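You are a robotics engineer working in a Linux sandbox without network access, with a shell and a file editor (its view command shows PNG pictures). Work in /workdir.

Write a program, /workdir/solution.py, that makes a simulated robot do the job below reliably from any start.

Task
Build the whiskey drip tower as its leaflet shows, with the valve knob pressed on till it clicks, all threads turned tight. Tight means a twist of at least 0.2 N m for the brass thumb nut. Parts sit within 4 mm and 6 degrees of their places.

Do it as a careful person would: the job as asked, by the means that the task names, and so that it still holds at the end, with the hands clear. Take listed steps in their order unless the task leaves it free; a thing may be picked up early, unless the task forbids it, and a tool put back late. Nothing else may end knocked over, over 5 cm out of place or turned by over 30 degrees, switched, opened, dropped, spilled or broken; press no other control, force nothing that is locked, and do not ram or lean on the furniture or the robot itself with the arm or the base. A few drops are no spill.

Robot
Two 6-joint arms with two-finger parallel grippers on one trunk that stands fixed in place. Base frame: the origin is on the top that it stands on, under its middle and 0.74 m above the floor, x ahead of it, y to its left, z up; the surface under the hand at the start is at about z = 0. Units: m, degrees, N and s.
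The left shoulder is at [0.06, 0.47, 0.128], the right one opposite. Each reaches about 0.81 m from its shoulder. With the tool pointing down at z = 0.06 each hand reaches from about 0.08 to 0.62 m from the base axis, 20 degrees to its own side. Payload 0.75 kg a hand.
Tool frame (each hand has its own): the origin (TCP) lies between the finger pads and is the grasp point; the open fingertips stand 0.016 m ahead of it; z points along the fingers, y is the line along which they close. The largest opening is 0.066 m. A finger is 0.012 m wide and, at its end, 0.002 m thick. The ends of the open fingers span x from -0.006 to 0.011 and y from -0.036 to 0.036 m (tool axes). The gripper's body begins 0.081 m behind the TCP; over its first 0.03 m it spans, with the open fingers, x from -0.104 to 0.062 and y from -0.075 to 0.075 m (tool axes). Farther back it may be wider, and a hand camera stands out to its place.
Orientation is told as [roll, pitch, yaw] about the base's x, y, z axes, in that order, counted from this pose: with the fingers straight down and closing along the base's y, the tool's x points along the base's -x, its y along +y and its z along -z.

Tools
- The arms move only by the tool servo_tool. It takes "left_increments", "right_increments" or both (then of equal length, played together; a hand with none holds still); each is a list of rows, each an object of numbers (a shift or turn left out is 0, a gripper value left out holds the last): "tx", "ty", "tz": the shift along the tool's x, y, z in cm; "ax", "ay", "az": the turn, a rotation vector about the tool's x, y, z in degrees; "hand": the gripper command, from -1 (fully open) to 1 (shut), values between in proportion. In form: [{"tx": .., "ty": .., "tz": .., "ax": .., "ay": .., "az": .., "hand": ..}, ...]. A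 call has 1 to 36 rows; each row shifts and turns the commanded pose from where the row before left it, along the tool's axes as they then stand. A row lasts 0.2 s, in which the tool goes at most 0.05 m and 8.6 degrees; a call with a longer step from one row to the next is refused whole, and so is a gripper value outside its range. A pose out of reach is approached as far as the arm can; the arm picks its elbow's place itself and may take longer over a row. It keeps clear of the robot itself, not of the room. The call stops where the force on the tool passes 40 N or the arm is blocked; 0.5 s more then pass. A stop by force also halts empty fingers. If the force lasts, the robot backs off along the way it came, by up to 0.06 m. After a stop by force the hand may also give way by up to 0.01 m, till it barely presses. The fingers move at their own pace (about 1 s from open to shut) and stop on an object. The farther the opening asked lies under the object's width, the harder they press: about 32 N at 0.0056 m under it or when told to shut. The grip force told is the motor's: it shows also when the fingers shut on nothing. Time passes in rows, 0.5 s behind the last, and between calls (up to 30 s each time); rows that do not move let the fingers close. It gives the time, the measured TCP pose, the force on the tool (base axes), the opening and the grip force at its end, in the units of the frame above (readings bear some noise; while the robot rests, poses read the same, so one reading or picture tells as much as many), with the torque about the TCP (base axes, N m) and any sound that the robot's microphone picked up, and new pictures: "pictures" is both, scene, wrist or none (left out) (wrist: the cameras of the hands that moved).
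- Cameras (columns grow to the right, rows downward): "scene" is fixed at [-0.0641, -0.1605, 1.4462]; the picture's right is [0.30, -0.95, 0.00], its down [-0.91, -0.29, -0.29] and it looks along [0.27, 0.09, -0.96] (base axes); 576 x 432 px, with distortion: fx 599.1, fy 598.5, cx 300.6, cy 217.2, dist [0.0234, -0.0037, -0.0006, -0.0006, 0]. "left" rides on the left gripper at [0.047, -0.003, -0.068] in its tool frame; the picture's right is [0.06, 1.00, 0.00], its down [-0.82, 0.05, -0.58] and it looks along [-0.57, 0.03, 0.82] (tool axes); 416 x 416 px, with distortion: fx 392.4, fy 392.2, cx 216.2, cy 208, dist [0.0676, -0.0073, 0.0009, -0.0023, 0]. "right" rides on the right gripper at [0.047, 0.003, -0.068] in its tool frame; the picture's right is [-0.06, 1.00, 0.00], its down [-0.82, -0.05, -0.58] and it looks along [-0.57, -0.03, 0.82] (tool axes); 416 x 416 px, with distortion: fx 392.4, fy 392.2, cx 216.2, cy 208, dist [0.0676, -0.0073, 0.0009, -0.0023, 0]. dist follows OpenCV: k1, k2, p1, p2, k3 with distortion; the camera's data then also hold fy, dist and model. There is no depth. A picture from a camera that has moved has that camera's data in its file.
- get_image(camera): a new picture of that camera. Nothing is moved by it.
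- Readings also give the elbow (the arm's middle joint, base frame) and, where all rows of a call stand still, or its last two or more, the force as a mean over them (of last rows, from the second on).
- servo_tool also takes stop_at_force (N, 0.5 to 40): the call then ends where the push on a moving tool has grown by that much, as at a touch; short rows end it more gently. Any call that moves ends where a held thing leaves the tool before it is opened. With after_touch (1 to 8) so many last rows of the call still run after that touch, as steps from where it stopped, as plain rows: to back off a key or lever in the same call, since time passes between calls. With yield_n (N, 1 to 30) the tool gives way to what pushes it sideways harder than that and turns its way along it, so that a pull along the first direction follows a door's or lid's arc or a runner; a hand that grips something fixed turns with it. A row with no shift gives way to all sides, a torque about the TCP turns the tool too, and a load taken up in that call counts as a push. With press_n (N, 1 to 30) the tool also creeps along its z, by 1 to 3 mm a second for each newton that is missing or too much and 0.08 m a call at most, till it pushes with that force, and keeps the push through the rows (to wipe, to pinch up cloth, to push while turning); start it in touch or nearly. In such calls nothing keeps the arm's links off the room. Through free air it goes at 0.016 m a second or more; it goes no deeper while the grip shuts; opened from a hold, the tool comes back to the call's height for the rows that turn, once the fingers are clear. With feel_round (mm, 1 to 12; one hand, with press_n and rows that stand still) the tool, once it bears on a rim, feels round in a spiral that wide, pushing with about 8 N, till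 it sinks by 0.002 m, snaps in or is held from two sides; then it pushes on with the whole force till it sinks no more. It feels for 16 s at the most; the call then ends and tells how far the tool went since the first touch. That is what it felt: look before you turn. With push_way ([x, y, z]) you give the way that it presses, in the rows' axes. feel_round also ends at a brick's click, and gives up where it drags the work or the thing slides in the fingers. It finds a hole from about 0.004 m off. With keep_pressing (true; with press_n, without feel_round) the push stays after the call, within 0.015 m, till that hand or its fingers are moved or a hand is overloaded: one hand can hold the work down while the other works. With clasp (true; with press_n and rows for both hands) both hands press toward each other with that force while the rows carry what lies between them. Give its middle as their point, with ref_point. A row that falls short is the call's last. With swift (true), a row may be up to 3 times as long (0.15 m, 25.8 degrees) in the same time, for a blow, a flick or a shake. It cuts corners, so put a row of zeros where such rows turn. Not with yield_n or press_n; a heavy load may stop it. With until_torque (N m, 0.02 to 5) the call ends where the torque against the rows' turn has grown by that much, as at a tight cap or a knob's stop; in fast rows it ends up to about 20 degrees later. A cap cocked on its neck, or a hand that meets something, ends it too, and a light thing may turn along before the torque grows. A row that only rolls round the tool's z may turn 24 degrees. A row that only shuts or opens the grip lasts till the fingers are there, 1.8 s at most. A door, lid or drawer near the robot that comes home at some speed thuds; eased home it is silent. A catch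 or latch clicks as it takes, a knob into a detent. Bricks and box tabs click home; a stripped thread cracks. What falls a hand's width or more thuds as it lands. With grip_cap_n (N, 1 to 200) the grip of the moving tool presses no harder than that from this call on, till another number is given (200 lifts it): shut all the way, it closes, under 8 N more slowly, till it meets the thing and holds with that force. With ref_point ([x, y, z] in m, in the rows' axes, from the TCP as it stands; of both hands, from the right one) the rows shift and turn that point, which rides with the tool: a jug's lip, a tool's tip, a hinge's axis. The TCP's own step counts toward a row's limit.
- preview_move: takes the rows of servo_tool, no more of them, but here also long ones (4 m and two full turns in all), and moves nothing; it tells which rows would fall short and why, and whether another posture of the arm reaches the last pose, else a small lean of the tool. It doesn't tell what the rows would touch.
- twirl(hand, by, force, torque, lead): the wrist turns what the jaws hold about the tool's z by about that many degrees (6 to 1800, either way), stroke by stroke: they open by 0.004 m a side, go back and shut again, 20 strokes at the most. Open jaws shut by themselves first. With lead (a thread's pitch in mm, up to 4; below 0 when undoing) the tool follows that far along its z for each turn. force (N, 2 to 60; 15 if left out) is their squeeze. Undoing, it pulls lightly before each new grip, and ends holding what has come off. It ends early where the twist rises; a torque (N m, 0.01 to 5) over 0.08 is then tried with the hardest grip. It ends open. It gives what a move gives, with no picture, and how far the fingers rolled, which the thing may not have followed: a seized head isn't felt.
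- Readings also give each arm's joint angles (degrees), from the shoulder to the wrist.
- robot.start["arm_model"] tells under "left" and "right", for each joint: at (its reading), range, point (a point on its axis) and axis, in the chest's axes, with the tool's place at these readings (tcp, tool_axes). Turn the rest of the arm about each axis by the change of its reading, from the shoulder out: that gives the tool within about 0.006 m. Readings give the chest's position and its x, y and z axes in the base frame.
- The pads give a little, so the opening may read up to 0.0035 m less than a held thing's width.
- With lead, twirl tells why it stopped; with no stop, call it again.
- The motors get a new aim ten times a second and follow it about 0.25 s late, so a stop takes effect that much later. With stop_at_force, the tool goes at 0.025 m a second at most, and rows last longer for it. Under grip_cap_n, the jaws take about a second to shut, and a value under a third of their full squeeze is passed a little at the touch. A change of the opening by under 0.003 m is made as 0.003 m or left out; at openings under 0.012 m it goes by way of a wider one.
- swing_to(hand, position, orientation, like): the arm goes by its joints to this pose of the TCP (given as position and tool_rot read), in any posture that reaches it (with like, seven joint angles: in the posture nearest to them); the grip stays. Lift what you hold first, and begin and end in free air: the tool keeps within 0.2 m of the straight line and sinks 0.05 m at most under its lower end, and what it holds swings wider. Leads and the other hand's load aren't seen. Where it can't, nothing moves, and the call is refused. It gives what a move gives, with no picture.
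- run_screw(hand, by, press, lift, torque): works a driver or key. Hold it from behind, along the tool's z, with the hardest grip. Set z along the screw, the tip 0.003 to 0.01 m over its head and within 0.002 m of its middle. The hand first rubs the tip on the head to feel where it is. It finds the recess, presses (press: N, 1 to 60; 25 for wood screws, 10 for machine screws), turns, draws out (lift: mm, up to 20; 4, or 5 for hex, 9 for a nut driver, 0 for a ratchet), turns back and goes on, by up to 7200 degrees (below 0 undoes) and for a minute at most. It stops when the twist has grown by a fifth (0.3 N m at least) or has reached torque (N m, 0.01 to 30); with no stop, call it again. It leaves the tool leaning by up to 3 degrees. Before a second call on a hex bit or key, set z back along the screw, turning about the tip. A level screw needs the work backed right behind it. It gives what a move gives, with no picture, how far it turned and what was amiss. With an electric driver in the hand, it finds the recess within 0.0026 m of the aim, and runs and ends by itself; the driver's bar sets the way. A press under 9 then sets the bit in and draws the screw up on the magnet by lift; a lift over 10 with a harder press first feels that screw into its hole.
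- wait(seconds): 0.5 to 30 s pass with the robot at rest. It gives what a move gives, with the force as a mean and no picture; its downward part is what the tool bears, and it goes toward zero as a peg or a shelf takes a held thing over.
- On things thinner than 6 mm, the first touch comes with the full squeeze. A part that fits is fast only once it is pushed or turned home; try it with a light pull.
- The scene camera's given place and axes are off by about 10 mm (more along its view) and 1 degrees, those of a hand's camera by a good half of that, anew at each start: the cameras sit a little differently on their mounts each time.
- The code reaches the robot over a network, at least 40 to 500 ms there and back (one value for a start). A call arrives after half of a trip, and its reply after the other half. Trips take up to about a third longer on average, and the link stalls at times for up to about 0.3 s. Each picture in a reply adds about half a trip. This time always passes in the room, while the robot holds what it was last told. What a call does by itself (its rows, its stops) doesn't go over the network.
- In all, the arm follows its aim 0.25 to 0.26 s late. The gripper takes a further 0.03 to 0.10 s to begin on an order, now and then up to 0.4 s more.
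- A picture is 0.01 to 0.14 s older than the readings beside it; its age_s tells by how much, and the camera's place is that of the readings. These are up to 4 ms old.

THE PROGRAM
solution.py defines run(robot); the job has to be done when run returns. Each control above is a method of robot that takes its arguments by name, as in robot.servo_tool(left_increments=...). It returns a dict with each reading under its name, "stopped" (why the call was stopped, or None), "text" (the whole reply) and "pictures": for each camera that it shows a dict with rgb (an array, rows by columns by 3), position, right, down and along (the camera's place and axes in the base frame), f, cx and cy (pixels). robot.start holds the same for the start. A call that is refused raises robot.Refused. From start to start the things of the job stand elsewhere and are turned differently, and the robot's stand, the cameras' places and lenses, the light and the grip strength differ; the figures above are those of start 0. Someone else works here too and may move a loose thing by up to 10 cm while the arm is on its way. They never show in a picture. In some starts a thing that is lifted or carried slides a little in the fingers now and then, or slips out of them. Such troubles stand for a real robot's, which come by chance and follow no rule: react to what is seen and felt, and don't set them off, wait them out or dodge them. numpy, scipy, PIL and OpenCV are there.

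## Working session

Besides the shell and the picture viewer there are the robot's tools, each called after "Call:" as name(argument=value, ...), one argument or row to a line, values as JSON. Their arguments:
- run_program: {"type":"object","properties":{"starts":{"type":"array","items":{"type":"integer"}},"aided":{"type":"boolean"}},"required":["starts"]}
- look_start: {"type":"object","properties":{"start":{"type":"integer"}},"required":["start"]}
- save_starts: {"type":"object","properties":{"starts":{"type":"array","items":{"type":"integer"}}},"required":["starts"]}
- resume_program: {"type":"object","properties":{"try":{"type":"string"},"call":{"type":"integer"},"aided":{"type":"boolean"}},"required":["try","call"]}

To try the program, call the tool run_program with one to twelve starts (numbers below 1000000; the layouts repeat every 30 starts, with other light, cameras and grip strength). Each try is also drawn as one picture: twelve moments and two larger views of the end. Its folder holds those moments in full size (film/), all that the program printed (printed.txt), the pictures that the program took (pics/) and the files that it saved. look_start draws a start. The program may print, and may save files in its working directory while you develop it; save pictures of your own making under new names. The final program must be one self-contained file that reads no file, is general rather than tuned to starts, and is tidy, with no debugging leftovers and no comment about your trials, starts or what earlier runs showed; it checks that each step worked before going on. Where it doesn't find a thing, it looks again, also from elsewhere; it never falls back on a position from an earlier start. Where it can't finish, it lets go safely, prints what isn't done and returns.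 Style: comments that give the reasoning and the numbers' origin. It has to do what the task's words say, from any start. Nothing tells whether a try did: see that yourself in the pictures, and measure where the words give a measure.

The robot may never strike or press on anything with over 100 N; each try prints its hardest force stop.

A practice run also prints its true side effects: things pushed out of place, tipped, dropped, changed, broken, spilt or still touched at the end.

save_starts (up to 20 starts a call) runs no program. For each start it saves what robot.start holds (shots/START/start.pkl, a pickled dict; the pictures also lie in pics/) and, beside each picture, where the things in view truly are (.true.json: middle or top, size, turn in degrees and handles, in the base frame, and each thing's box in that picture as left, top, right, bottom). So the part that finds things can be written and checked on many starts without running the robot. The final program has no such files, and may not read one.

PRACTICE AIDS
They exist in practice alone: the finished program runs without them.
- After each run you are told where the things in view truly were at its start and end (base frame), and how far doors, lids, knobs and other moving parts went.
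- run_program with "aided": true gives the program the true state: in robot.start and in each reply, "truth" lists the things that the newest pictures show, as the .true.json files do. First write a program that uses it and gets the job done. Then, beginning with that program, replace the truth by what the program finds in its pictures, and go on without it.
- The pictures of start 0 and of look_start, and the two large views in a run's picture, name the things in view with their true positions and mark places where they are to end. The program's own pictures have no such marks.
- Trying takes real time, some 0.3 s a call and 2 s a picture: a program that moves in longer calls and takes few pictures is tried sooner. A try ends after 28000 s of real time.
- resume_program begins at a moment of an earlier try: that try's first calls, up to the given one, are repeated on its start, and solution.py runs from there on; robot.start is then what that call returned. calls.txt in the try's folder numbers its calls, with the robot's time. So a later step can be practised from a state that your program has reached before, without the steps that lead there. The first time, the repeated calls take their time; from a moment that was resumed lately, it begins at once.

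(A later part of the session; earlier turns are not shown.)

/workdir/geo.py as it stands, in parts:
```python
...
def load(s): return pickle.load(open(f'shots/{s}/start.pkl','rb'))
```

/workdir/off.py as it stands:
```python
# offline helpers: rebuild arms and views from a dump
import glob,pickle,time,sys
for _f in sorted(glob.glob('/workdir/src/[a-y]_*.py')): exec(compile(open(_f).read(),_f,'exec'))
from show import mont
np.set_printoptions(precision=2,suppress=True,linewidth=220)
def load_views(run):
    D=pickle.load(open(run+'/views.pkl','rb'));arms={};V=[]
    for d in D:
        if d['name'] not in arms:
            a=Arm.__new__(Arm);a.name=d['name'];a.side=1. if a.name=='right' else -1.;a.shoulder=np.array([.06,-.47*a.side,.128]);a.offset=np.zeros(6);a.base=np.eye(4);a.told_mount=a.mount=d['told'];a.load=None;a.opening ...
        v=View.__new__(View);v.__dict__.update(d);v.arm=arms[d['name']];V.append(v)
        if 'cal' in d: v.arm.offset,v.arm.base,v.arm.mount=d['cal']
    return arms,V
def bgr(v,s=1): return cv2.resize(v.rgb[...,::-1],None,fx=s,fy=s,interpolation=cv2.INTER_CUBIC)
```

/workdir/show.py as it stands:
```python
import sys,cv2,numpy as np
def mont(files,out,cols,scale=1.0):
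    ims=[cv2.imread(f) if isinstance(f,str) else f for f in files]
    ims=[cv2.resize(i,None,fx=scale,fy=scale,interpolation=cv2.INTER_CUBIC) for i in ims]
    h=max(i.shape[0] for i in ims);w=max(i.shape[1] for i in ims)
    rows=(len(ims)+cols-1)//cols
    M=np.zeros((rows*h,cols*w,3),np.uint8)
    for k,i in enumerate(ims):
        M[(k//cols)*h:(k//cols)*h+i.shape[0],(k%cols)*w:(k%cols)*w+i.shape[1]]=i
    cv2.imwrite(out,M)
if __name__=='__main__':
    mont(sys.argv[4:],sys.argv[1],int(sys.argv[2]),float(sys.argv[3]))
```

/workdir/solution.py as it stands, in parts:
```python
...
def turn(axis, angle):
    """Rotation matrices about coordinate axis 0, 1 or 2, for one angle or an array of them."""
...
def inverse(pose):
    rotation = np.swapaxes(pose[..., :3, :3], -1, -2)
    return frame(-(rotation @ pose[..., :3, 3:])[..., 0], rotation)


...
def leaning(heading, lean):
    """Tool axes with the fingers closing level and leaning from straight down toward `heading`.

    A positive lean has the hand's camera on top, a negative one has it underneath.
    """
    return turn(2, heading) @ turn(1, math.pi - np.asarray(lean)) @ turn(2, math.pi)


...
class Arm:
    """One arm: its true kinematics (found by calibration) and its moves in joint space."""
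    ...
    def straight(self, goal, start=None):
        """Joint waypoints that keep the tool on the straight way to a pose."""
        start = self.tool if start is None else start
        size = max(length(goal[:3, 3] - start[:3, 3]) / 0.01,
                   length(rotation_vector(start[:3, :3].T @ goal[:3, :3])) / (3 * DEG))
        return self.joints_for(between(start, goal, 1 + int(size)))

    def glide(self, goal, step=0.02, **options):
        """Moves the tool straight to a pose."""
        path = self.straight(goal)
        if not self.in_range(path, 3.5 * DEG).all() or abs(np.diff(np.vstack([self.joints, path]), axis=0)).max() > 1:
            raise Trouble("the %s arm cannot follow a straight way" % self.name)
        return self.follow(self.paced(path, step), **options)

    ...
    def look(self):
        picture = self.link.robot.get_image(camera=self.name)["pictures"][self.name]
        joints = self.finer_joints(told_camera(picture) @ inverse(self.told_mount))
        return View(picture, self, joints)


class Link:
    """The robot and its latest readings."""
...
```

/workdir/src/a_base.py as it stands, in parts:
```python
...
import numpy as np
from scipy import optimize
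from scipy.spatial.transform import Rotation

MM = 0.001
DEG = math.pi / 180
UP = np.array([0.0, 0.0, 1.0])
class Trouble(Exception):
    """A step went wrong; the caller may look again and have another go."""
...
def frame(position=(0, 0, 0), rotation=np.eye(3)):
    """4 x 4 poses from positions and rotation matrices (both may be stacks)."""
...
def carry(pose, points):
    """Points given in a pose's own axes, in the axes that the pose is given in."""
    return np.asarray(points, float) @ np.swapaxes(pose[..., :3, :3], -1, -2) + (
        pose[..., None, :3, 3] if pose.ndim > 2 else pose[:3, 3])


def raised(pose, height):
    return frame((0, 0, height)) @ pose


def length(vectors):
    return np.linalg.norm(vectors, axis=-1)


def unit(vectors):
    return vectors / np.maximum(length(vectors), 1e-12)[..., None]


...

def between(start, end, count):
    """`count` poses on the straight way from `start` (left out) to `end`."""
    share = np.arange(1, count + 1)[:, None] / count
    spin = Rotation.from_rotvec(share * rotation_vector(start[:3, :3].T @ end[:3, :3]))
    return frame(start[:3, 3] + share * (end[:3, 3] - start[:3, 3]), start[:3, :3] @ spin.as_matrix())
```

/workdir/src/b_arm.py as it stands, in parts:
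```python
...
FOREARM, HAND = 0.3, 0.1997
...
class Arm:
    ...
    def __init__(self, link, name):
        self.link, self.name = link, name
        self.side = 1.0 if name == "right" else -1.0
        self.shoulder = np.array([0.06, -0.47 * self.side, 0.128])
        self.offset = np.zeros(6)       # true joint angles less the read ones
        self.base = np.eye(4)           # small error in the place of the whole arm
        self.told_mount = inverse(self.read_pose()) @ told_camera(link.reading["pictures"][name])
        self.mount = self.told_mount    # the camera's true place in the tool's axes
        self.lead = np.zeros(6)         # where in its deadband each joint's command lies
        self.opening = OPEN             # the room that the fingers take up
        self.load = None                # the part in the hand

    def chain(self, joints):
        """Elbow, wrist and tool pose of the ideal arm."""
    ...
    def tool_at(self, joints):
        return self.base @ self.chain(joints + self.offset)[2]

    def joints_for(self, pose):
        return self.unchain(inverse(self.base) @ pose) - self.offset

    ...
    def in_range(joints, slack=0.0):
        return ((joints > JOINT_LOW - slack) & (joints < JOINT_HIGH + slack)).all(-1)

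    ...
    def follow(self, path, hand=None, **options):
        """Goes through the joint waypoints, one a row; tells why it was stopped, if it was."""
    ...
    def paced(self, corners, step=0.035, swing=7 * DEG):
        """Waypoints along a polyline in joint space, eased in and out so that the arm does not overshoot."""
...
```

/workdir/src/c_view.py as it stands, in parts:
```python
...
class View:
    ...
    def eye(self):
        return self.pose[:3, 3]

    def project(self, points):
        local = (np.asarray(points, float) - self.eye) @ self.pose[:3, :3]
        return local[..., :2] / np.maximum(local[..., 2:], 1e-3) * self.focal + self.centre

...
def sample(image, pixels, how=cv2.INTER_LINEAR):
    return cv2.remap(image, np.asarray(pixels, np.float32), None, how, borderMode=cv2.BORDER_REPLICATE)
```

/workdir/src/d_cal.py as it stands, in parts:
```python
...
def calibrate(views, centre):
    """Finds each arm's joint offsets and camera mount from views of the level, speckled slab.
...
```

View /workdir/start0/pics/000_scene.png

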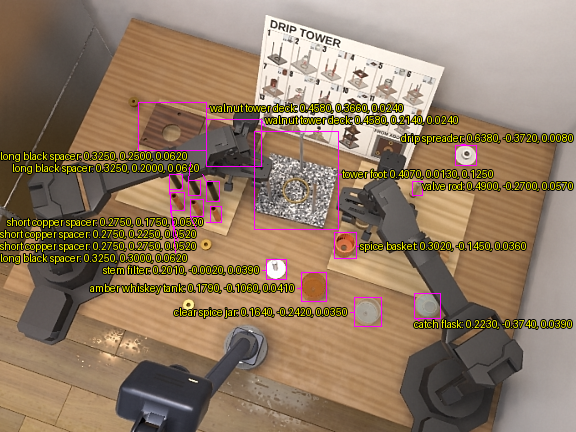

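```bash
cd /workdir && cat > src/f_room.py <<'E'


# ---------------------------------------------------------------- keeping clear

def drum(pose, radius, bottom, top):
    """An obstacle: a cylinder along the z of `pose`."""
    return pose @ frame((0, 0, (bottom + top) / 2)), (radius, 0.0, (top - bottom) / 2)


def block(pose, low, high):
    """An obstacle: a box between two corners given in the axes of `pose`."""
    low, high = np.array(low, float), np.array(high, float)
    return pose @ frame((low + high) / 2), tuple((high - low) / 2)


def distances(points, solids):
    """How far each point is outside the nearest of the solids."""
    points = points.astype(np.float32)
    nearest = np.full(points.shape[:-1], 1.0, np.float32)
    flat = points.reshape(-1, 3)
    low, high = flat.min(0) - 0.08, flat.max(0) + 0.08
    for pose, half in solids:
        extent = abs(pose[:3, :3]) @ (half[0], half[1] or half[0], half[2])
        if (pose[:3, 3] + extent < low).any() or (pose[:3, 3] - extent > high).any():
            continue
        x, y, z = abs(pose[:3, :3].T.astype(np.float32) @ (flat - pose[:3, 3].astype(np.float32)).T)
        over = [x - half[0], y - half[1]] if half[1] else [np.sqrt(x * x + y * y) - half[0]]
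        over.append(z - half[2])
        outside = np.sqrt(sum(np.maximum(side, 0) ** 2 for side in over))
        np.minimum(nearest, (outside + np.minimum(np.maximum.reduce(over), 0)).reshape(nearest.shape), out=nearest)
    return nearest


# Balls (x, y, z, radius in mm, tool axes) that cover the gripper, as measured in pictures of it.
# A finger's y counts from its pad.
FINGER_BALLS = np.array([(side * x, y, z, radius) for side in (-1, 1) for x, y, z, radius in (
    (3.5, 1.5, 15, 2), (5, 3, 9, 3), (7.5, 4.5, 1, 4.5), (8.5, 7, -9, 7), (9, 11, -21, 9),
    (12, 15, -35, 12), (13, 16, -49, 12), (7, 15, -64, 12))]) * MM
BODY_BALLS = np.array(
    [(x, y, -84, 13) for x in (-7, 7) for y in (-64, -46, -28, -10, 10, 28, 46, 64)]        # the rail
    + [(-27, 0, -90, 18), (25, 0, -86, 15), (50, 0, -76, 12), (50, 0, -88, 13)]             # plate, camera
    + [(x, y, z, 17) for x in (-101, -78) for y in (-11, 11) for z in (-106, -124)]         # the block opposite
    + [(-52, 0, -112, 20), (-15, 0, -115, 31), (0, 0, -150, 36), (0, 0, -195, 42)]) * MM    # motor and wrist
ARM_RADIUS = 0.04


def hand_balls(opening):
    one = FINGER_BALLS + (0, opening / 2, 0, 0)
    return np.vstack([one, one * (1, -1, 1, 1), BODY_BALLS])


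def arm_balls(arm, joints, opening, load_balls=None):
    """Centres (poses x balls x 3) and radii of the balls that cover an arm and what it holds."""
    elbow, wrist, _ = arm.chain(joints + arm.offset)
    balls = hand_balls(opening) if load_balls is None else np.vstack([hand_balls(opening), load_balls])
    links = [elbow + share * (wrist - elbow) for share in np.linspace(0, 0.85, 6)]
    links += [arm.shoulder + share * (elbow - arm.shoulder) for share in (0.55, 0.8)]
    centres = np.concatenate([carry(arm.tool_at(joints), balls[:, :3]), np.stack(links, 1)], 1)
    return centres, np.r_[balls[:, 3], np.full(len(links), ARM_RADIUS)]


class Room:
    """All that an arm must not touch, and ways around it."""

    def __init__(self, arms):
        self.arms = arms
        self.parts = []
        here = np.eye(4)
        # The table, the walls that close in on it, the camera mast and the arms' own bases.
        self.fixed = [block(here, (-1, -1, -1), (2, 1, 0)), block(here, (0.76, -1, -1), (2, 1, 2)),
                      block(here, (-1, 0.6, -1), (2, 2, 2)), block(here, (-1, -2, -1), (2, -0.6, 2)),
                      drum(here, 0.055, 0, 0.03), drum(here, 0.035, 0, 2)]
        self.fixed += [drum(frame(arm.shoulder * (1, 1, 0)), 0.075, 0, 0.16) for arm in arms]
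        self.unseen = []    # stand-ins for things that have not been looked at yet

    def solids(self, arm, without=()):
        solids = self.fixed + self.unseen
        for part in self.parts:
            if part not in without and all(part is not each.load for each in self.arms):
                solids = solids + part.solids()
        for other in self.arms:
            if other is not arm:
                elbow, wrist, _ = other.chain(other.joints + other.offset)
                tool = other.tool
                solids = solids + [block(tool, (-0.028, -0.062, -0.075), (0.028, 0.062, 0.017)),
                                   block(tool, (-0.03, -0.077, -0.097), (0.03, 0.077, -0.07)),
                                   block(tool, (-0.118, -0.028, -0.14), (0.064, 0.028, -0.066)),
                                   drum(tool, 0.045, -0.24, -0.09),
                                   drum(frame(elbow, upright_to(wrist - elbow)), ARM_RADIUS, -0.04, FOREARM)]
                if other.load:
                    solids = solids + other.load.solids(tool @ other.hold)
        return solids

    def gaps(self, arm, joints, opening=None, load_balls=None, without=()):
        """The least distance to anything, for each of a stack of postures; -1 where a joint is out of range."""
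        joints = np.asarray(joints, float)
        flat = joints.reshape(-1, 6)
        gaps = np.full(len(flat), -1.0)
        usable = np.flatnonzero(arm.in_range(flat, 4 * DEG))
        solids = self.solids(arm, without)
        for first in range(0, len(usable), 400):
            some = usable[first:first + 400]
            centres, radii = arm_balls(arm, flat[some], arm.opening if opening is None else opening, load_balls)
            gaps[some] = (distances(centres, solids) - radii).min(1)
        return gaps.reshape(joints.shape[:-1])

    def route(self, arm, goal, margin=0.022):
        """Corners of a free way in joint space: the shortest through a handful of lifted postures."""
        start = arm.joints
        load_balls = arm.load.balls(arm.hold) if arm.load else None
        ends = arm.tool_at(np.array([start, goal]))
        end_gaps = self.gaps(arm, [start, goal], load_balls=load_balls)

        def free(joints):
            # Next to its ends a way may pass as near to things as the ends themselves do.
            away = length(arm.tool_at(joints)[:, None, :3, 3] - ends[:, :3, 3])
            needed = np.minimum(margin, (end_gaps - 1 * MM + 0.15 * away).min(1))
            return self.gaps(arm, joints, load_balls=load_balls) >= needed

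        lifted = [raised(end @ frame((0, 0, -back)), up) for end in ends
                  for back in (0, 0.05, 0.11) for up in (0, 0.05, 0.11, 0.18, 0.26) if back or up]
        nodes = arm.joints_for(np.array(lifted))
        chance = np.random.default_rng(0)
        blocked, passed = set(), set()
        nodes = np.vstack([start, goal, nodes[arm.in_range(nodes) & free(np.nan_to_num(nodes))]])
        for _ in range(4):
            tips = arm.tool_at(nodes)[:, :3, 3]
            cost = length(tips[:, None] - tips) + 0.15 * abs(nodes[:, None] - nodes).max(-1) + 0.03
            for _ in range(120):
                for i, j in blocked:
                    cost[i, j] = cost[j, i] = 0
                _, before = csgraph.dijkstra(cost, indices=0, return_predecessors=True)
                if before[1] < 0:
                    break
                way = [1]
                while way[0]:
                    way.insert(0, before[way[0]])
                for i, j in zip(way, way[1:]):
                    if (i, j) not in passed:
                        count = 3 + int(max(cost[i, j] / 0.018, abs(nodes[i] - nodes[j]).max() / (5 * DEG)))
                        if not free(np.linspace(nodes[i], nodes[j], count)[1:-1]).all():
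                            blocked.add((i, j))
                            break
                        passed.add((i, j))
                else:
                    return nodes[way[1:]]
            extra = start + chance.random((60, 1)) * (goal - start) + chance.normal(size=(60, 6)) * 0.45
            extra = extra[arm.in_range(extra)]
            nodes = np.vstack([nodes, extra[free(extra)][:14]])
        raise Trouble("no free way for the %s arm" % arm.name)

    def travel(self, arm, goal):
        """Takes an arm through free air to a posture."""
        stopped = arm.follow(arm.paced(self.route(arm, goal)))
        if stopped:
            raise Trouble("the %s arm met something on its way: %s" % (arm.name, stopped))
E
python3 - <<'E'
import re
p='/workdir/src/a_base.py';s=open(p).read()
s=s.replace("from scipy import optimize\n","from scipy import optimize\nfrom scipy.sparse import csgraph\n")
s=s.replace('''def between(start''','''def upright_to(axis):
    """The rotation that tips z onto `axis` by the shortest way."""
    axis = unit(np.asarray(axis, float))
    hinge = np.array([-axis[1], axis[0], 0.0])
    hinge = unit(hinge) if length(hinge) > 1e-9 else np.array([1.0, 0.0, 0.0])
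    return cv2.Rodrigues(hinge * math.acos(np.clip(axis[2], -1, 1)))[0]


def between(start''')
open(p,'w').write(s)
p='/workdir/src/b_arm.py';s=open(p).read()
s=s.replace("        self.load = None                # the part in the hand\n","        self.load = None                # the part in the hand\n        self.hold = np.eye(4)           # and its pose in the tool's axes\n")
open(p,'w').write(s)
E
python3 - <<'E'
import pickle
for s in (0,1,2,3):
    d=pickle.load(open(f'/workdir/shots/{s}/start.pkl','rb'))
    print(s,d['left_position'],d['right_position'],list(d.keys()) if s==0 else '')
import json,glob
for s in range(30):
    T={}
    for f in glob.glob(f'/workdir/shots/{s}/pics/*.true.json'):
        for t in json.load(open(f))['things']: T[(t['name'],tuple(t['centre']))]=t
    ft=[t for t in T.values() if t['name']=='tower foot']
    print(s,len(T),ft[0]['centre'][:2] if ft else None,ft[0]['yaw'] if ft else None,[ (t['name'].split()[-1],t['tilt']) for t in T.values() if t['tilt']>2],sorted({t['name'].split()[-1] for t in T.values()}&{'nut','knob','lid'}))
E
```

```text
0 [0.3306, 0.1217, 0.2212] [0.3, -0.1857, 0.2703] ['stopped', 'text', 't', 'left_position', 'left_tool_rot', 'left_wrist_force', 'left_moment', 'left_grip_width', 'left_grip_force', 'left_joint angles', 'left_elbow', 'right_position', 'right_tool_rot', 'right_wrist_force', 'right_moment', 'right_grip_width', 'right_grip_force', 'right_joint angles', 'right_elbow', 'chest position', 'chest axes', 'pictures', 'arm_model']
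1 [0.2882, 0.0082, 0.2217] [0.2953, -0.2966, 0.2906] 
2 [0.3995, 0.118, 0.2212] [0.3367, -0.2468, 0.2669] 
3 [0.4019, 0.1099, 0.2208] [0.3062, -0.1737, 0.2436] 
0 16 [0.407, 0.013] -86.0 [('flask', 13)] []
1 16 [0.36, -0.059] 89.0 [] ['lid']
2 16 [0.369, -0.007] -94.0 [('filter', 15), ('spreader', 10)] []
3 16 [0.375, 0.01] -90.0 [('basket', 14)] []
4 16 [0.349, 0.004] -80.0 [('basket', 10)] []
5 16 [0.378, 0.007] -106.0 [] []
6 16 [0.411, 0.016] -77.0 [('filter', 19), ('tank', 90)] []
7 16 [0.369, 0.011] -87.0 [] []
8 16 [0.381, 0.018] -77.0 [] []
9 16 [0.225, 0.007] 2.0 [('lid', 14)] ['lid']
10 16 [0.381, 0.017] -92.0 [('spreader', 9)] []
11 16 [0.392, 0.02] 13.0 [] []
12 16 [0.413, 0.002] 100.0 [] ['lid', 'nut']
13 16 [0.238, 0.003] 79.0 [('basket', 13), ('lid', 14)] ['lid', 'nut']
14 16 [0.385, 0.014] -22.0 [('spreader', 13)] ['lid']
15 16 [0.383, 0.002] 180.0 [('filter', 15)] ['lid']
16 16 [0.395, -0.007] -96.0 [] ['lid', 'nut']
17 16 [0.434, -0.049] -92.0 [] []
18 16 [0.387, 0.015] -86.0 [('filter', 11)] ['lid']
19 16 [0.358, 0.013] -100.0 [('basket', 16)] ['lid', 'nut']
20 16 [0.401, 0.005] -85.0 [('jar', 42)] []
21 16 [0.265, -0.002] -10.0 [] []
22 16 [0.244, -0.003] 1.0 [('filter', 17), ('spreader', 11)] []
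23 16 [0.365, 0.032] -92.0 [] []
24 16 [0.375, 0.01] -90.0 [] []
25 16 [0.399, 0.0] -91.0 [] ['lid']
26 16 [0.355, 0.018] -102.0 [('flask', 11)] []
27 16 [0.416, 0.022] -91.0 [] ['lid']
28 16 [0.312, 0.013] 96.0 [('spreader', 13)] []
29 16 [0.393, 0.006] -81.0 [] []
```

```bash
cd /workdir && cat >> src/f_room.py <<'E'

    def viewpoints(self, arm, target, ranges, elevations, margin=0.018, without=(), width=0.015):
        """Free postures whose camera has `target` in its middle and in plain sight; and their ways of looking."""
        heading, elevation, roll, distance = (grid.ravel() for grid in np.meshgrid(
            np.arange(0, 360, 20) * DEG, np.array(elevations) * DEG, np.arange(0, 360, 45) * DEG, ranges))
        axes = turn(2, heading) @ turn(1, math.pi / 2 + elevation) @ turn(2, roll)
        eyes = target - axes[..., 2] * distance[:, None]
        joints = arm.joints_for(frame(eyes, axes) @ inverse(arm.mount))
        good = np.flatnonzero(arm.in_range(joints) & (abs(joints[:, 3]) < 100 * DEG))
        if len(good):
            share = np.linspace(0.1, 0.85, 14)[:, None, None]
            sight = distances(eyes[good] + share * (target - eyes[good]), self.solids(arm, without))
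            good = good[(sight > width * share[..., 0]).all(0)]
        if len(good):
            good = good[self.gaps(arm, joints[good]) > margin]
        return joints[good], axes[good, :, 2]
E
cat > dev.py <<'E'
import pickle,sys,time,os
_f=open('log.txt','w')
def say(*a): print(*a,file=_f,flush=True)
np.set_printoptions(precision=2,suppress=True,linewidth=220)
VIEWS=[]
def vdump(v,tag=''):
    d={k:x for k,x in v.__dict__.items() if k in('focal','centre','size','rgb','joints','opening','tool','pose')};d['name']=v.arm.name;d['tag']=tag;d['told']=v.arm.told_mount;d['other']={k:v.arm.link.reading[k] for k in v.arm.link.reading if k.endswith(('position','tool_rot','width','angles'))}
    d['_v']=v
    VIEWS.append(d)
def vsave(extra=None):
    out=[]
    for d in VIEWS:
        d=dict(d);v=d.pop('_v');d['pose']=v.pose;d['tool']=v.tool;d['cal']=(v.arm.offset,v.arm.base,v.arm.mount);out.append(d)
    pickle.dump(out,open('views.pkl','wb'))
    if extra is not None: pickle.dump(extra,open('extra.pkl','wb'))
E
cat > e5.py <<'E'
class DPart:
    def __init__(s,t):
        s.t=t;s.name=t['name'];s.pose=frame(t['centre'],turn(2,t['yaw']*DEG))
    def solids(s):
        h=np.array(s.t['size'])/2
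        if s.name=='tower foot': return [block(s.pose,-h,h*[1,1,0]+[0,0,-.1]),drum(s.pose,.07,-.125,.125)]
        if 'deck' in s.name: return [block(s.pose,-h,h)]
        e=0.012 if s.t['tilt']>3 else 0
        return [drum(s.pose,h[0]+e,-h[2]-e,h[2]+e)]
def run(robot):
    link=Link(robot);A={h:Arm(link,h) for h in('left','right')};rng=np.random.default_rng(0)
    room=Room(list(A.values()));TR={}
    def note(r):
        tr=r.get('truth') or []
        if isinstance(tr,dict): tr=tr.get('things',[])
        for t in tr: TR[(t['name'],)+tuple(np.round(t['centre'],2))]=t
        room.parts=[DPart(t) for t in TR.values()]
    note(robot.start)
    gi=robot.get_image
    class R:
        Refused=robot.Refused
        def __getattr__(s,k): return getattr(robot,k)
        def get_image(s,camera):
            r=gi(camera=camera);note(r);return r
    link.robot=R()
    foot=[p for p in room.parts if p.name=='tower foot'][0];c=foot.pose[:3,3]*[1,1,0]+[0,0,.016]
    for a in A.values():
        for lean in (0,15,25,35,45):
            T=a.tool;d=T[:3,3]-a.shoulder;h=math.atan2(d[1],d[0])
            G=frame(T[:3,3]*[1,1,0]+[0,0,.31],cv2.Rodrigues(np.array([math.sin(h),-math.cos(h),0])*lean*DEG)[0]@T[:3,:3])
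            if a.in_range(a.straight(G)).all(): a.glide(G);break
    room.fixed.append(block(np.eye(4),(.6,-.3,0),(.8,.22,.1)));room.fixed.append(block(np.eye(4),(.64,-.3,0),(.8,.22,.26)))
    room.unseen=[block(np.eye(4),(.03,-.38,0),(.8,.38,.125))]
    home={h:a.joints_for(frame([.32,-.38*a.side,.33],leaning(math.pi,0))) for h,a in A.items()}
    for h,a in A.items(): room.travel(a,home[h])
    cal=[]
    for h,a in A.items():
        J,D=room.viewpoints(a,c,[.33,.42],[48,60,72],without=[foot]);say(h,len(J))
        pick=[int(np.argmin(abs(J-a.joints).max(1)))]
        while len(pick)<7: pick.append(int(np.argmax(np.min([length((J-J[p])*[2,2,2,1,1,.7]) for p in pick],0))))
        for q in sorted(J[pick],key=lambda q:q[5]):
            room.travel(a,q);v=a.look();vdump(v,'cal');cal.append(v)
        room.travel(a,home[h])
    used,left=calibrate(cal,c);say('cal',len(used),left*1000)
    for h,a in A.items(): say(h,a.offset/DEG,(a.mount[:3,3]-a.told_mount[:3,3])*1000)
    for h,a in A.items():
        P=[(x,y) for i,y in enumerate((.42,.27,.12,0)) for x in (.15,.3,.45,.6)[::1 if i%2 else -1]]
        for x,y in P:
            J,D=room.viewpoints(a,np.array([x,-a.side*y,.13]),[.25],[85,70,58],without=room.parts)
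            if not len(J): say('no view',x,y);continue
            k=np.argmin(abs(J-a.joints).max(1)*.2+D[:,2]);room.travel(a,J[k]);vdump(a.look(),'survey')
        room.travel(a,home[h])
    room.unseen=[];done=set()
    for p in list(room.parts):
        if p.name in done: continue
        done.add(p.name);t=p.pose[:3,3].copy();a=A['left' if t[1]>0.03 else 'right']
        o=A['right' if a.name=='left' else 'left']
        if abs(o.joints-home[o.name]).max()>.1: room.travel(o,home[o.name])
        me=[q for q in room.parts if q.t is p.t or (q.name==p.name and length(q.pose[:3,3]-t)<.01)]
        todo=[(t,[12,20],[.15,.19]),(t,[35],[.15,.19]),(t,[60],[.16,.2]),(t,[85],[.17,.22]),(t,[45],[.15,.19])]
        if p.name=='tower foot': todo=[(t*[1,1,0]+[0,0,z],e,d) for z,e,d in((.24,[10,20],[.2]),(.24,[35],[.2]),(.24,[60,50],[.2]),(.03,[15,25],[.2,.24]),(.03,[40],[.22,.26]),(.13,[10,20],[.3,.34]))]
        prev=[]
        for tt,els,ds in todo:
            J,D=room.viewpoints(a,tt,ds,els,without=me)
            if not len(J): say('no view',p.name,els);continue
            cost=abs(J-a.joints).max(1)*.1+length(a.tool_at(J)[:,:3,3]-tt)*20+sum((D@d for d in prev),0)*.5
            k=np.argmin(cost);prev.append(D[k])
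            try: room.travel(a,J[k])
            except Trouble as e: say(p.name,e);continue
            vdump(a.look(),p.name)
    for h,a in A.items(): room.travel(a,home[h])
    vsave(list(TR.values()));say('t',link.reading['t'],time.process_time())
E
cat src/[a-y]_*.py dev.py e5.py > solution.py
```

```text
(no output)
```

Call:
run_program(
  starts=[1],
  aided=true,
)

```text
start 1: the program crashed; ended at 9 s after 4 calls; force stops 0; side effects: none; picture: runs/009_start1/film.png
truly, at the start (base frame, m): tower foot middle [0.36, -0.059, 0.125], turned 89.0 degrees; catch flask middle [0.196, -0.179, 0.042], turned 159.0 degrees; short copper spacer middle [0.225, 0.125, 0.052], turned -90.0 degrees; long black spacer middle [0.275, 0.15, 0.062], turned -90.0 degrees; short copper spacer middle [0.225, 0.175, 0.052], turned -90.0 degrees; long black spacer middle [0.275, 0.2, 0.062], turned -90.0 degrees; short copper spacer middle [0.225, 0.225, 0.052], turned -90.0 degrees; walnut tower deck middle [0.408, 0.316, 0.024], turned -90.0 degrees; walnut tower deck middle [0.408, 0.164, 0.024], turned -90.0 degrees; clear spice jar middle [0.396, -0.255, 0.043], turned 51.0 degrees; stem filter middle [0.265, -0.51, 0.039], turned -141.0 degrees; spice basket middle [0.257, -0.342, 0.036], turned 89.0 degrees; drip spreader middle [0.529, -0.442, 0.008], turned 86.0 degrees; amber whiskey tank middle [0.13, -0.033, 0.041], turned 114.0 degrees; valve rod middle [0.431, -0.319, 0.057], turned -90.0 degrees; tank lid middle [0.369, -0.365, 0.018], turned 169.0 degrees
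truly, at the end (base frame, m): tower foot middle [0.36, -0.059, 0.125], turned 89.0 degrees; catch flask middle [0.196, -0.179, 0.042], turned 159.0 degrees; short copper spacer middle [0.225, 0.125, 0.052], turned -90.0 degrees; long black spacer middle [0.275, 0.15, 0.062], turned -90.0 degrees; short copper spacer middle [0.225, 0.175, 0.052], turned -90.0 degrees; long black spacer middle [0.275, 0.2, 0.062], turned -90.0 degrees; short copper spacer middle [0.225, 0.225, 0.052], turned -90.0 degrees; long black spacer middle [0.275, 0.25, 0.062], turned -90.0 degrees; walnut tower deck middle [0.408, 0.316, 0.024], turned -90.0 degrees; walnut tower deck middle [0.408, 0.164, 0.024], turned -90.0 degrees; clear spice jar middle [0.396, -0.255, 0.043], turned 51.0 degrees; stem filter middle [0.265, -0.51, 0.039], turned -141.0 degrees; spice basket middle [0.257, -0.342, 0.036], turned 89.0 degrees; drip spreader middle [0.529, -0.442, 0.008], turned 86.0 degrees; amber whiskey tank middle [0.13, -0.033, 0.041], turned 114.0 degrees; valve rod middle [0.431, -0.319, 0.057], turned -90.0 degrees
Traceback (most recent call last):
  File "solution.py", line 669, in run
    pick=[int(np.argmin(abs(J-a.joints).max(1)))]
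              ~~~~~~~~~^^^^^^^^^^^^^^^^^^^^^^^^
ValueError: attempt to get argmin of an empty sequence
```

```bash
cd /workdir && python3 - <<'E'
p='/workdir/src/f_room.py';s=open(p).read()
s=s.replace("""        solids = self.fixed + self.unseen
""","""        solids = self.fixed
""")
s=s.replace("        solids = self.solids(arm, without)\n        for first","        solids = self.solids(arm, without) + self.unseen\n        for first")
open(p,'w').write(s)
E
cat > mk.sh <<'E'
#!/bin/bash
cd /workdir; cat src/[a-y]_*.py dev.py "$@" > solution.py; python3 -m py_compile solution.py
E
chmod +x mk.sh; ./mk.sh e5.py
```

```text
(no output)
```

Call:
run_program(
  starts=[1],
  aided=true,
)

```text
start 1: the program crashed; ended at 46 s after 19 calls; force stops 0; side effects: none; picture: runs/010_start1/film.png
truly, at the start (base frame, m): tower foot middle [0.36, -0.059, 0.125], turned 89.0 degrees; catch flask middle [0.196, -0.179, 0.042], turned 159.0 degrees; short copper spacer middle [0.225, 0.125, 0.052], turned -90.0 degrees; long black spacer middle [0.275, 0.15, 0.062], turned -90.0 degrees; short copper spacer middle [0.225, 0.175, 0.052], turned -90.0 degrees; long black spacer middle [0.275, 0.2, 0.062], turned -90.0 degrees; short copper spacer middle [0.225, 0.225, 0.052], turned -90.0 degrees; walnut tower deck middle [0.408, 0.316, 0.024], turned -90.0 degrees; walnut tower deck middle [0.408, 0.164, 0.024], turned -90.0 degrees; clear spice jar middle [0.396, -0.255, 0.043], turned 51.0 degrees; stem filter middle [0.265, -0.51, 0.039], turned -141.0 degrees; spice basket middle [0.257, -0.342, 0.036], turned 89.0 degrees; drip spreader middle [0.529, -0.442, 0.008], turned 86.0 degrees; amber whiskey tank middle [0.13, -0.033, 0.041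], turned 114.0 degrees; valve rod middle [0.431, -0.319, 0.057], turned -90.0 degrees; tank lid middle [0.369, -0.365, 0.018], turned 169.0 degrees
truly, at the end (base frame, m): tower foot middle [0.36, -0.059, 0.125], turned 89.0 degrees; catch flask middle [0.196, -0.179, 0.042], turned 159.0 degrees; short copper spacer middle [0.225, 0.125, 0.052], turned -90.0 degrees; long black spacer middle [0.275, 0.15, 0.062], turned -90.0 degrees; short copper spacer middle [0.225, 0.175, 0.052], turned -90.0 degrees; long black spacer middle [0.275, 0.2, 0.062], turned -90.0 degrees; short copper spacer middle [0.225, 0.225, 0.052], turned -90.0 degrees; long black spacer middle [0.275, 0.25, 0.062], turned -90.0 degrees; walnut tower deck middle [0.408, 0.316, 0.024], turned -90.0 degrees; walnut tower deck middle [0.408, 0.164, 0.024], turned -90.0 degrees; clear spice jar middle [0.396, -0.255, 0.043], turned 51.0 degrees; stem filter middle [0.265, -0.51, 0.039], turned -141.0 degrees; spice basket middle [0.257, -0.342, 0.036], turned 89.0 degrees; drip spreader middle [0.529, -0.442, 0.008], turned 86.0 degrees; amber whiskey tank middle [0.13, -0.033, 0.041], turned 114.0 degrees; valve rod middle [0.431, -0.319, 0.057], turned -90.0 degrees
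Traceback (most recent call last):
  File "solution.py", line 669, in run
    pick=[int(np.argmin(abs(J-a.joints).max(1)))]
              ~~~~~~~~~^^^^^^^^^^^^^^^^^^^^^^^^
ValueError: attempt to get argmin of an empty sequence
```

```bash
cd /workdir && python3 - <<'E'
p='/workdir/e5.py';s=open(p).read()
s=s.replace("""        for t in tr: TR[(t['name'],)+tuple(np.round(t['centre'],2))]=t
        room.parts=[DPart(t) for t in TR.values()]""","""        for t in tr:
            k=(t['name'],)+tuple(np.round(t['centre'],2))
            if k not in TR: TR[k]=t;room.parts.append(DPart(t))""")
s=s.replace("me=[q for q in room.parts if q.t is p.t or (q.name==p.name and length(q.pose[:3,3]-t)<.01)]","me=[p]")
s=s.replace("def run(robot):","def run(robot):\n    try: run1(robot)\n    except Exception:\n        import traceback;say(traceback.format_exc());vsave()\ndef run1(robot):")
open(p,'w').write(s)
E
./mk.sh e5.py
```

```text
(no output)
```

Call:
run_program(
  starts=[1],
  aided=true,
)

```text
start 1: the program ran to its end; ended at 496 s after 226 calls; force stops 0; side effects: none; picture: runs/011_start1/film.png
truly, at the start (base frame, m): tower foot middle [0.36, -0.059, 0.125], turned 89.0 degrees; catch flask middle [0.196, -0.179, 0.042], turned 159.0 degrees; short copper spacer middle [0.225, 0.125, 0.052], turned -90.0 degrees; long black spacer middle [0.275, 0.15, 0.062], turned -90.0 degrees; short copper spacer middle [0.225, 0.175, 0.052], turned -90.0 degrees; long black spacer middle [0.275, 0.2, 0.062], turned -90.0 degrees; short copper spacer middle [0.225, 0.225, 0.052], turned -90.0 degrees; walnut tower deck middle [0.408, 0.316, 0.024], turned -90.0 degrees; walnut tower deck middle [0.408, 0.164, 0.024], turned -90.0 degrees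; clear spice jar middle [0.396, -0.255, 0.043], turned 51.0 degrees; stem filter middle [0.265, -0.51, 0.039], turned -141.0 degrees; spice basket middle [0.257, -0.342, 0.036], turned 89.0 degrees; drip spreader middle [0.529, -0.442, 0.008], turned 86.0 degrees; amber whiskey tank middle [0.13, -0.033, 0.041], turned 114.0 degrees; valve rod middle [0.431, -0.319, 0.057], turned -90.0 degrees; tank lid middle [0.369, -0.365, 0.018], turned 169.0 degrees
truly, at the end (base frame, m): tower foot middle [0.36, -0.059, 0.125], turned 89.0 degrees; catch flask middle [0.196, -0.179, 0.042], turned 159.0 degrees; short copper spacer middle [0.225, 0.125, 0.052], turned -90.0 degrees; long black spacer middle [0.275, 0.15, 0.062], turned -90.0 degrees; short copper spacer middle [0.225, 0.175, 0.052], turned -90.0 degrees; long black spacer middle [0.275, 0.2, 0.062], turned -90.0 degrees; short copper spacer middle [0.225, 0.225, 0.052], turned -90.0 degrees; long black spacer middle [0.275, 0.25, 0.062], turned -90.0 degrees; walnut tower deck middle [0.408, 0.316, 0.024], turned -90.0 degrees; walnut tower deck middle [0.408, 0.164, 0.024], turned -90.0 degrees; clear spice jar middle [0.396, -0.255, 0.043], turned 51.0 degrees; stem filter middle [0.265, -0.51, 0.039], turned -141.0 degrees; spice basket middle [0.257, -0.342, 0.036], turned 89.0 degrees; drip spreader middle [0.529, -0.442, 0.008], turned 86.0 degrees; amber whiskey tank middle [0.13, -0.033, 0.041], turned 114.0 degrees; valve rod middle [0.431, -0.319, 0.057], turned -90.0 degrees
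```

```bash
cd /workdir && cat runs/011_start1/log.txt && python3 - <<'E'
exec(open('off.py').read())
A,V=load_views('runs/011_start1')
from collections import Counter
print(Counter(v.tag for v in V))
for t in pickle.load(open('runs/011_start1/extra.pkl','rb')): print({k:v for k,v in t.items() if k!='box'}) if t['name'].split()[-1] in('nut','knob','lid') else 0
def crop(v,s=2,h=130): return bgr(v,s)[int((208-h)*s):int((208+h)*s),int((208-h)*s):int((208+h)*s)]
mont([crop(v,1.5) for n in ('catch flask','clear spice jar','amber whiskey tank') for v in [v for v in V if v.tag==n][:5]],'v/a.png',5)
E
```

```text
left 137
right 195
cal 14 0.09967950344908633
left [ 0.18 -0.31  0.23  1.45 -1.32  0.12] [-7.82 -3.5  13.7 ]
right [-1.51  0.11  0.09  3.13  2.48  1.88] [ 6.77  4.99 -7.3 ]
catch flask no free way for the right arm
t 496.0 12.784719305
Counter({'survey': 32, 'cal': 14, 'tower foot': 6, 'short copper spacer': 5, 'long black spacer': 5, 'walnut tower deck': 5, 'clear spice jar': 5, 'stem filter': 5, 'spice basket': 5, 'drip spreader': 5, 'amber whiskey tank': 5, 'valve rod': 5, 'tank lid': 5, 'catch flask': 4})
{'name': 'tank lid', 'centre': [0.369, -0.365, 0.018], 'size': [0.058, 0.058, 0.019], 'yaw': 169.0, 'tilt': 0, 'foot_top_z': [0.008, 0.027]}
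```

View /workdir/v/a.png

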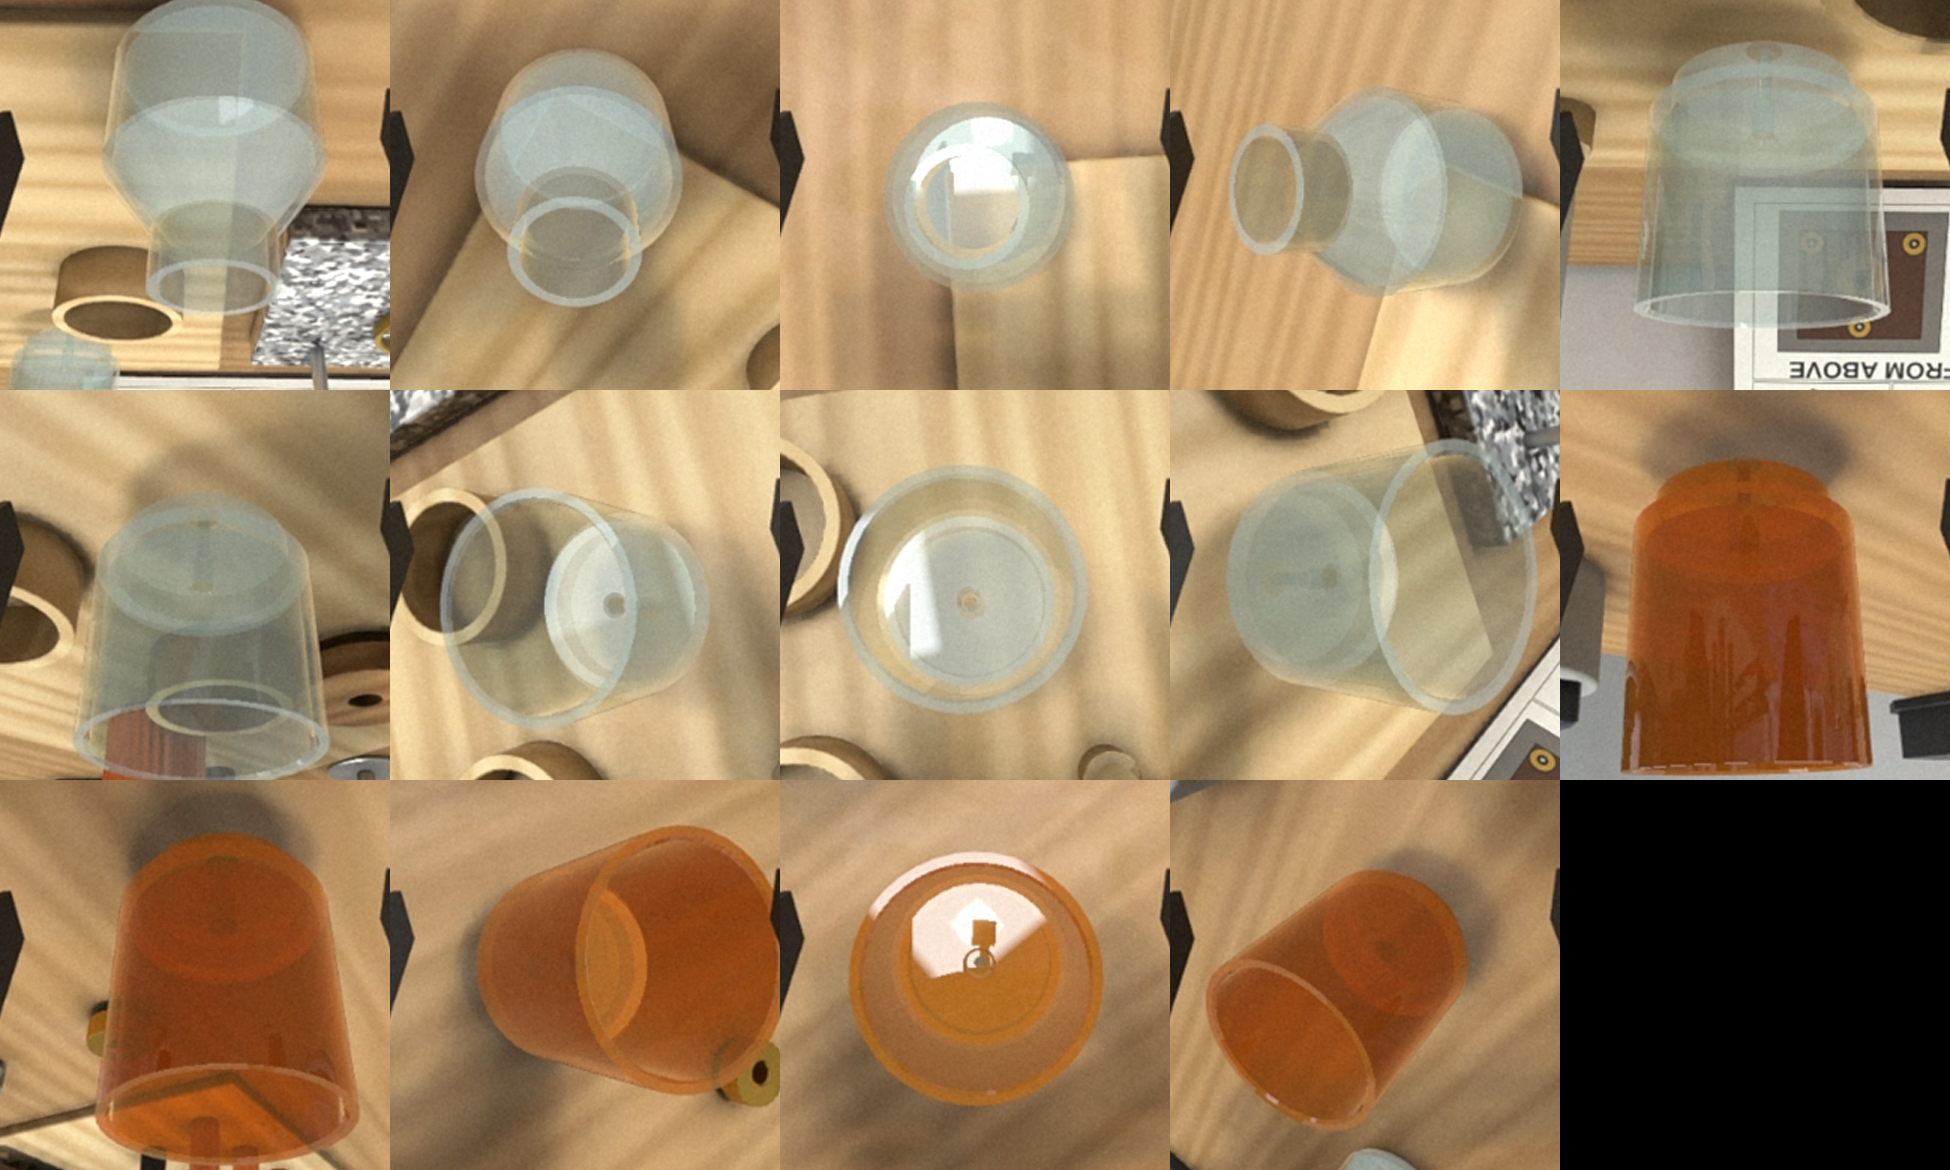

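```bash
cd /workdir && cat > sec.py <<'E'
exec(open('off.py').read())
A,V=load_views('runs/011_start1');TR=pickle.load(open('runs/011_start1/extra.pkl','rb'))
def base_of(name):
    vs=[v for v in V if v.tag==name];c=[np.array(t['centre']) for t in TR if t['name']==name];t=[t for t in TR if t['name']==name]
    k=np.argmin([length(vs[0].project(x)-208) for x in c]);return vs,c[k]-[0,0,t[k]['size'][2]/2],t[k]['size']
def section(v,b,w,z0,z1,s=4,grid=True):
    d=(b-v.eye)*[1,1,0];d=unit(d);u=np.array([d[1],-d[0],0])
    x,z=np.meshgrid(np.arange(-w,w,1/s),np.arange(z1,z0,-1/s))
    im=sample(v.rgb,v.project(b+(x[...,None]*u+z[...,None]*UP)*MM),cv2.INTER_CUBIC)[...,::-1].copy()
    if grid:
        for zz in range(int(np.ceil(z0/10))*10,z1,10):
            cv2.putText(im,str(zz),(0,int((z1-zz)*s)+4),0,.4,(255,0,0),1)
            for xx in range(-int(w/10)*10,w,10): cv2.circle(im,(int((xx+w)*s),int((z1-zz)*s)),1,(255,0,0),-1)
    return im
E
python3 - <<'E'
exec(open('sec.py').read())
ims=[]
for n in ('stem filter','spice basket','drip spreader','tank lid','valve rod'):
    vs,b,sz=base_of(n)
    ims+=[section(vs[0],b,40,-15,100,3.5),section(vs[1],b,40,-15,100,3.5),cv2.resize(bgr(vs[2],1)[88:328,124:292],(280,402),interpolation=cv2.INTER_CUBIC)]
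mont(ims,'v/a.png',6)
E
```

```text
(no output)
```

View /workdir/v/a.png

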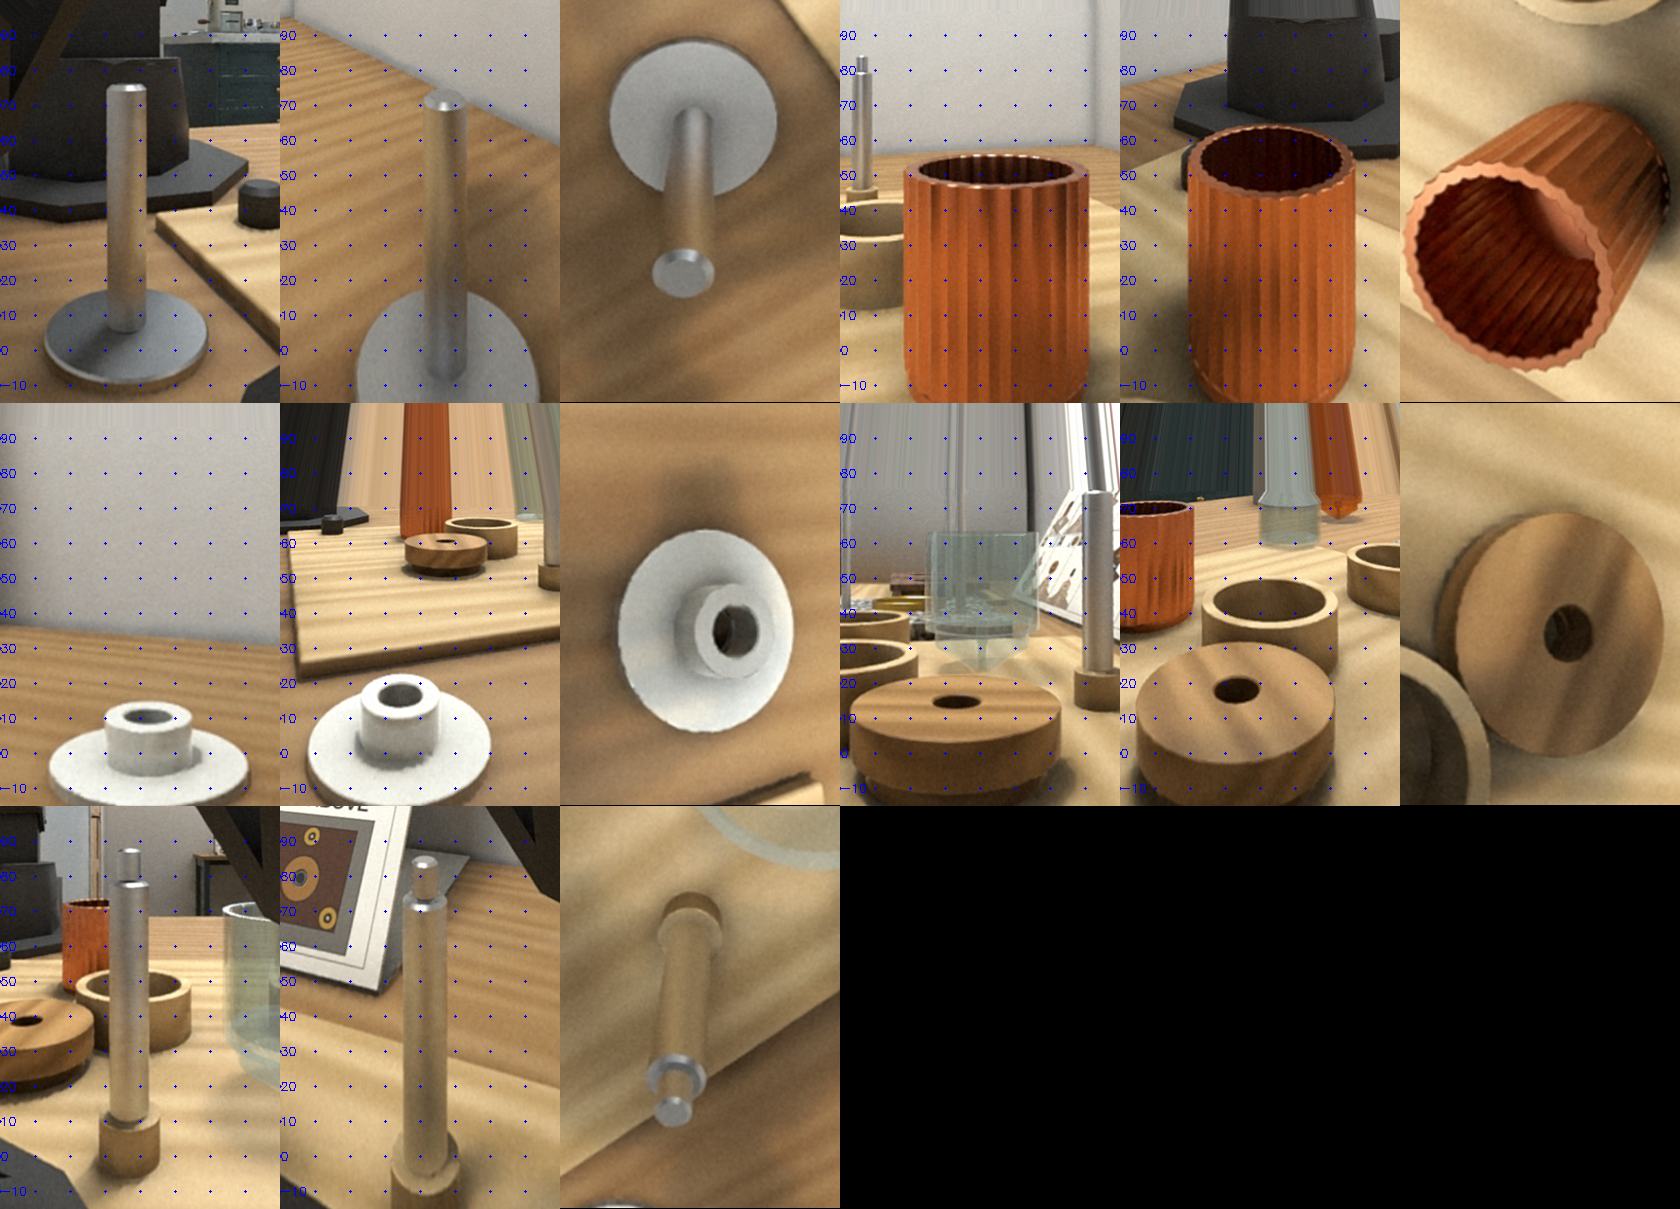

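```bash
cd /workdir && python3 - <<'E'
exec(open('sec.py').read())
ims=[bgr(v,1) for v in V if v.tag=='tower foot']+[bgr(v,1) for v in V if v.tag=='walnut tower deck'][:4]+[bgr(v,1) for v in V if v.tag=='long black spacer'][2:3]+[bgr(v,1) for v in V if v.tag=='short copper spacer'][2:3]
mont(ims,'v/a.png',4,1.15)
E
```

```text
(no output)
```

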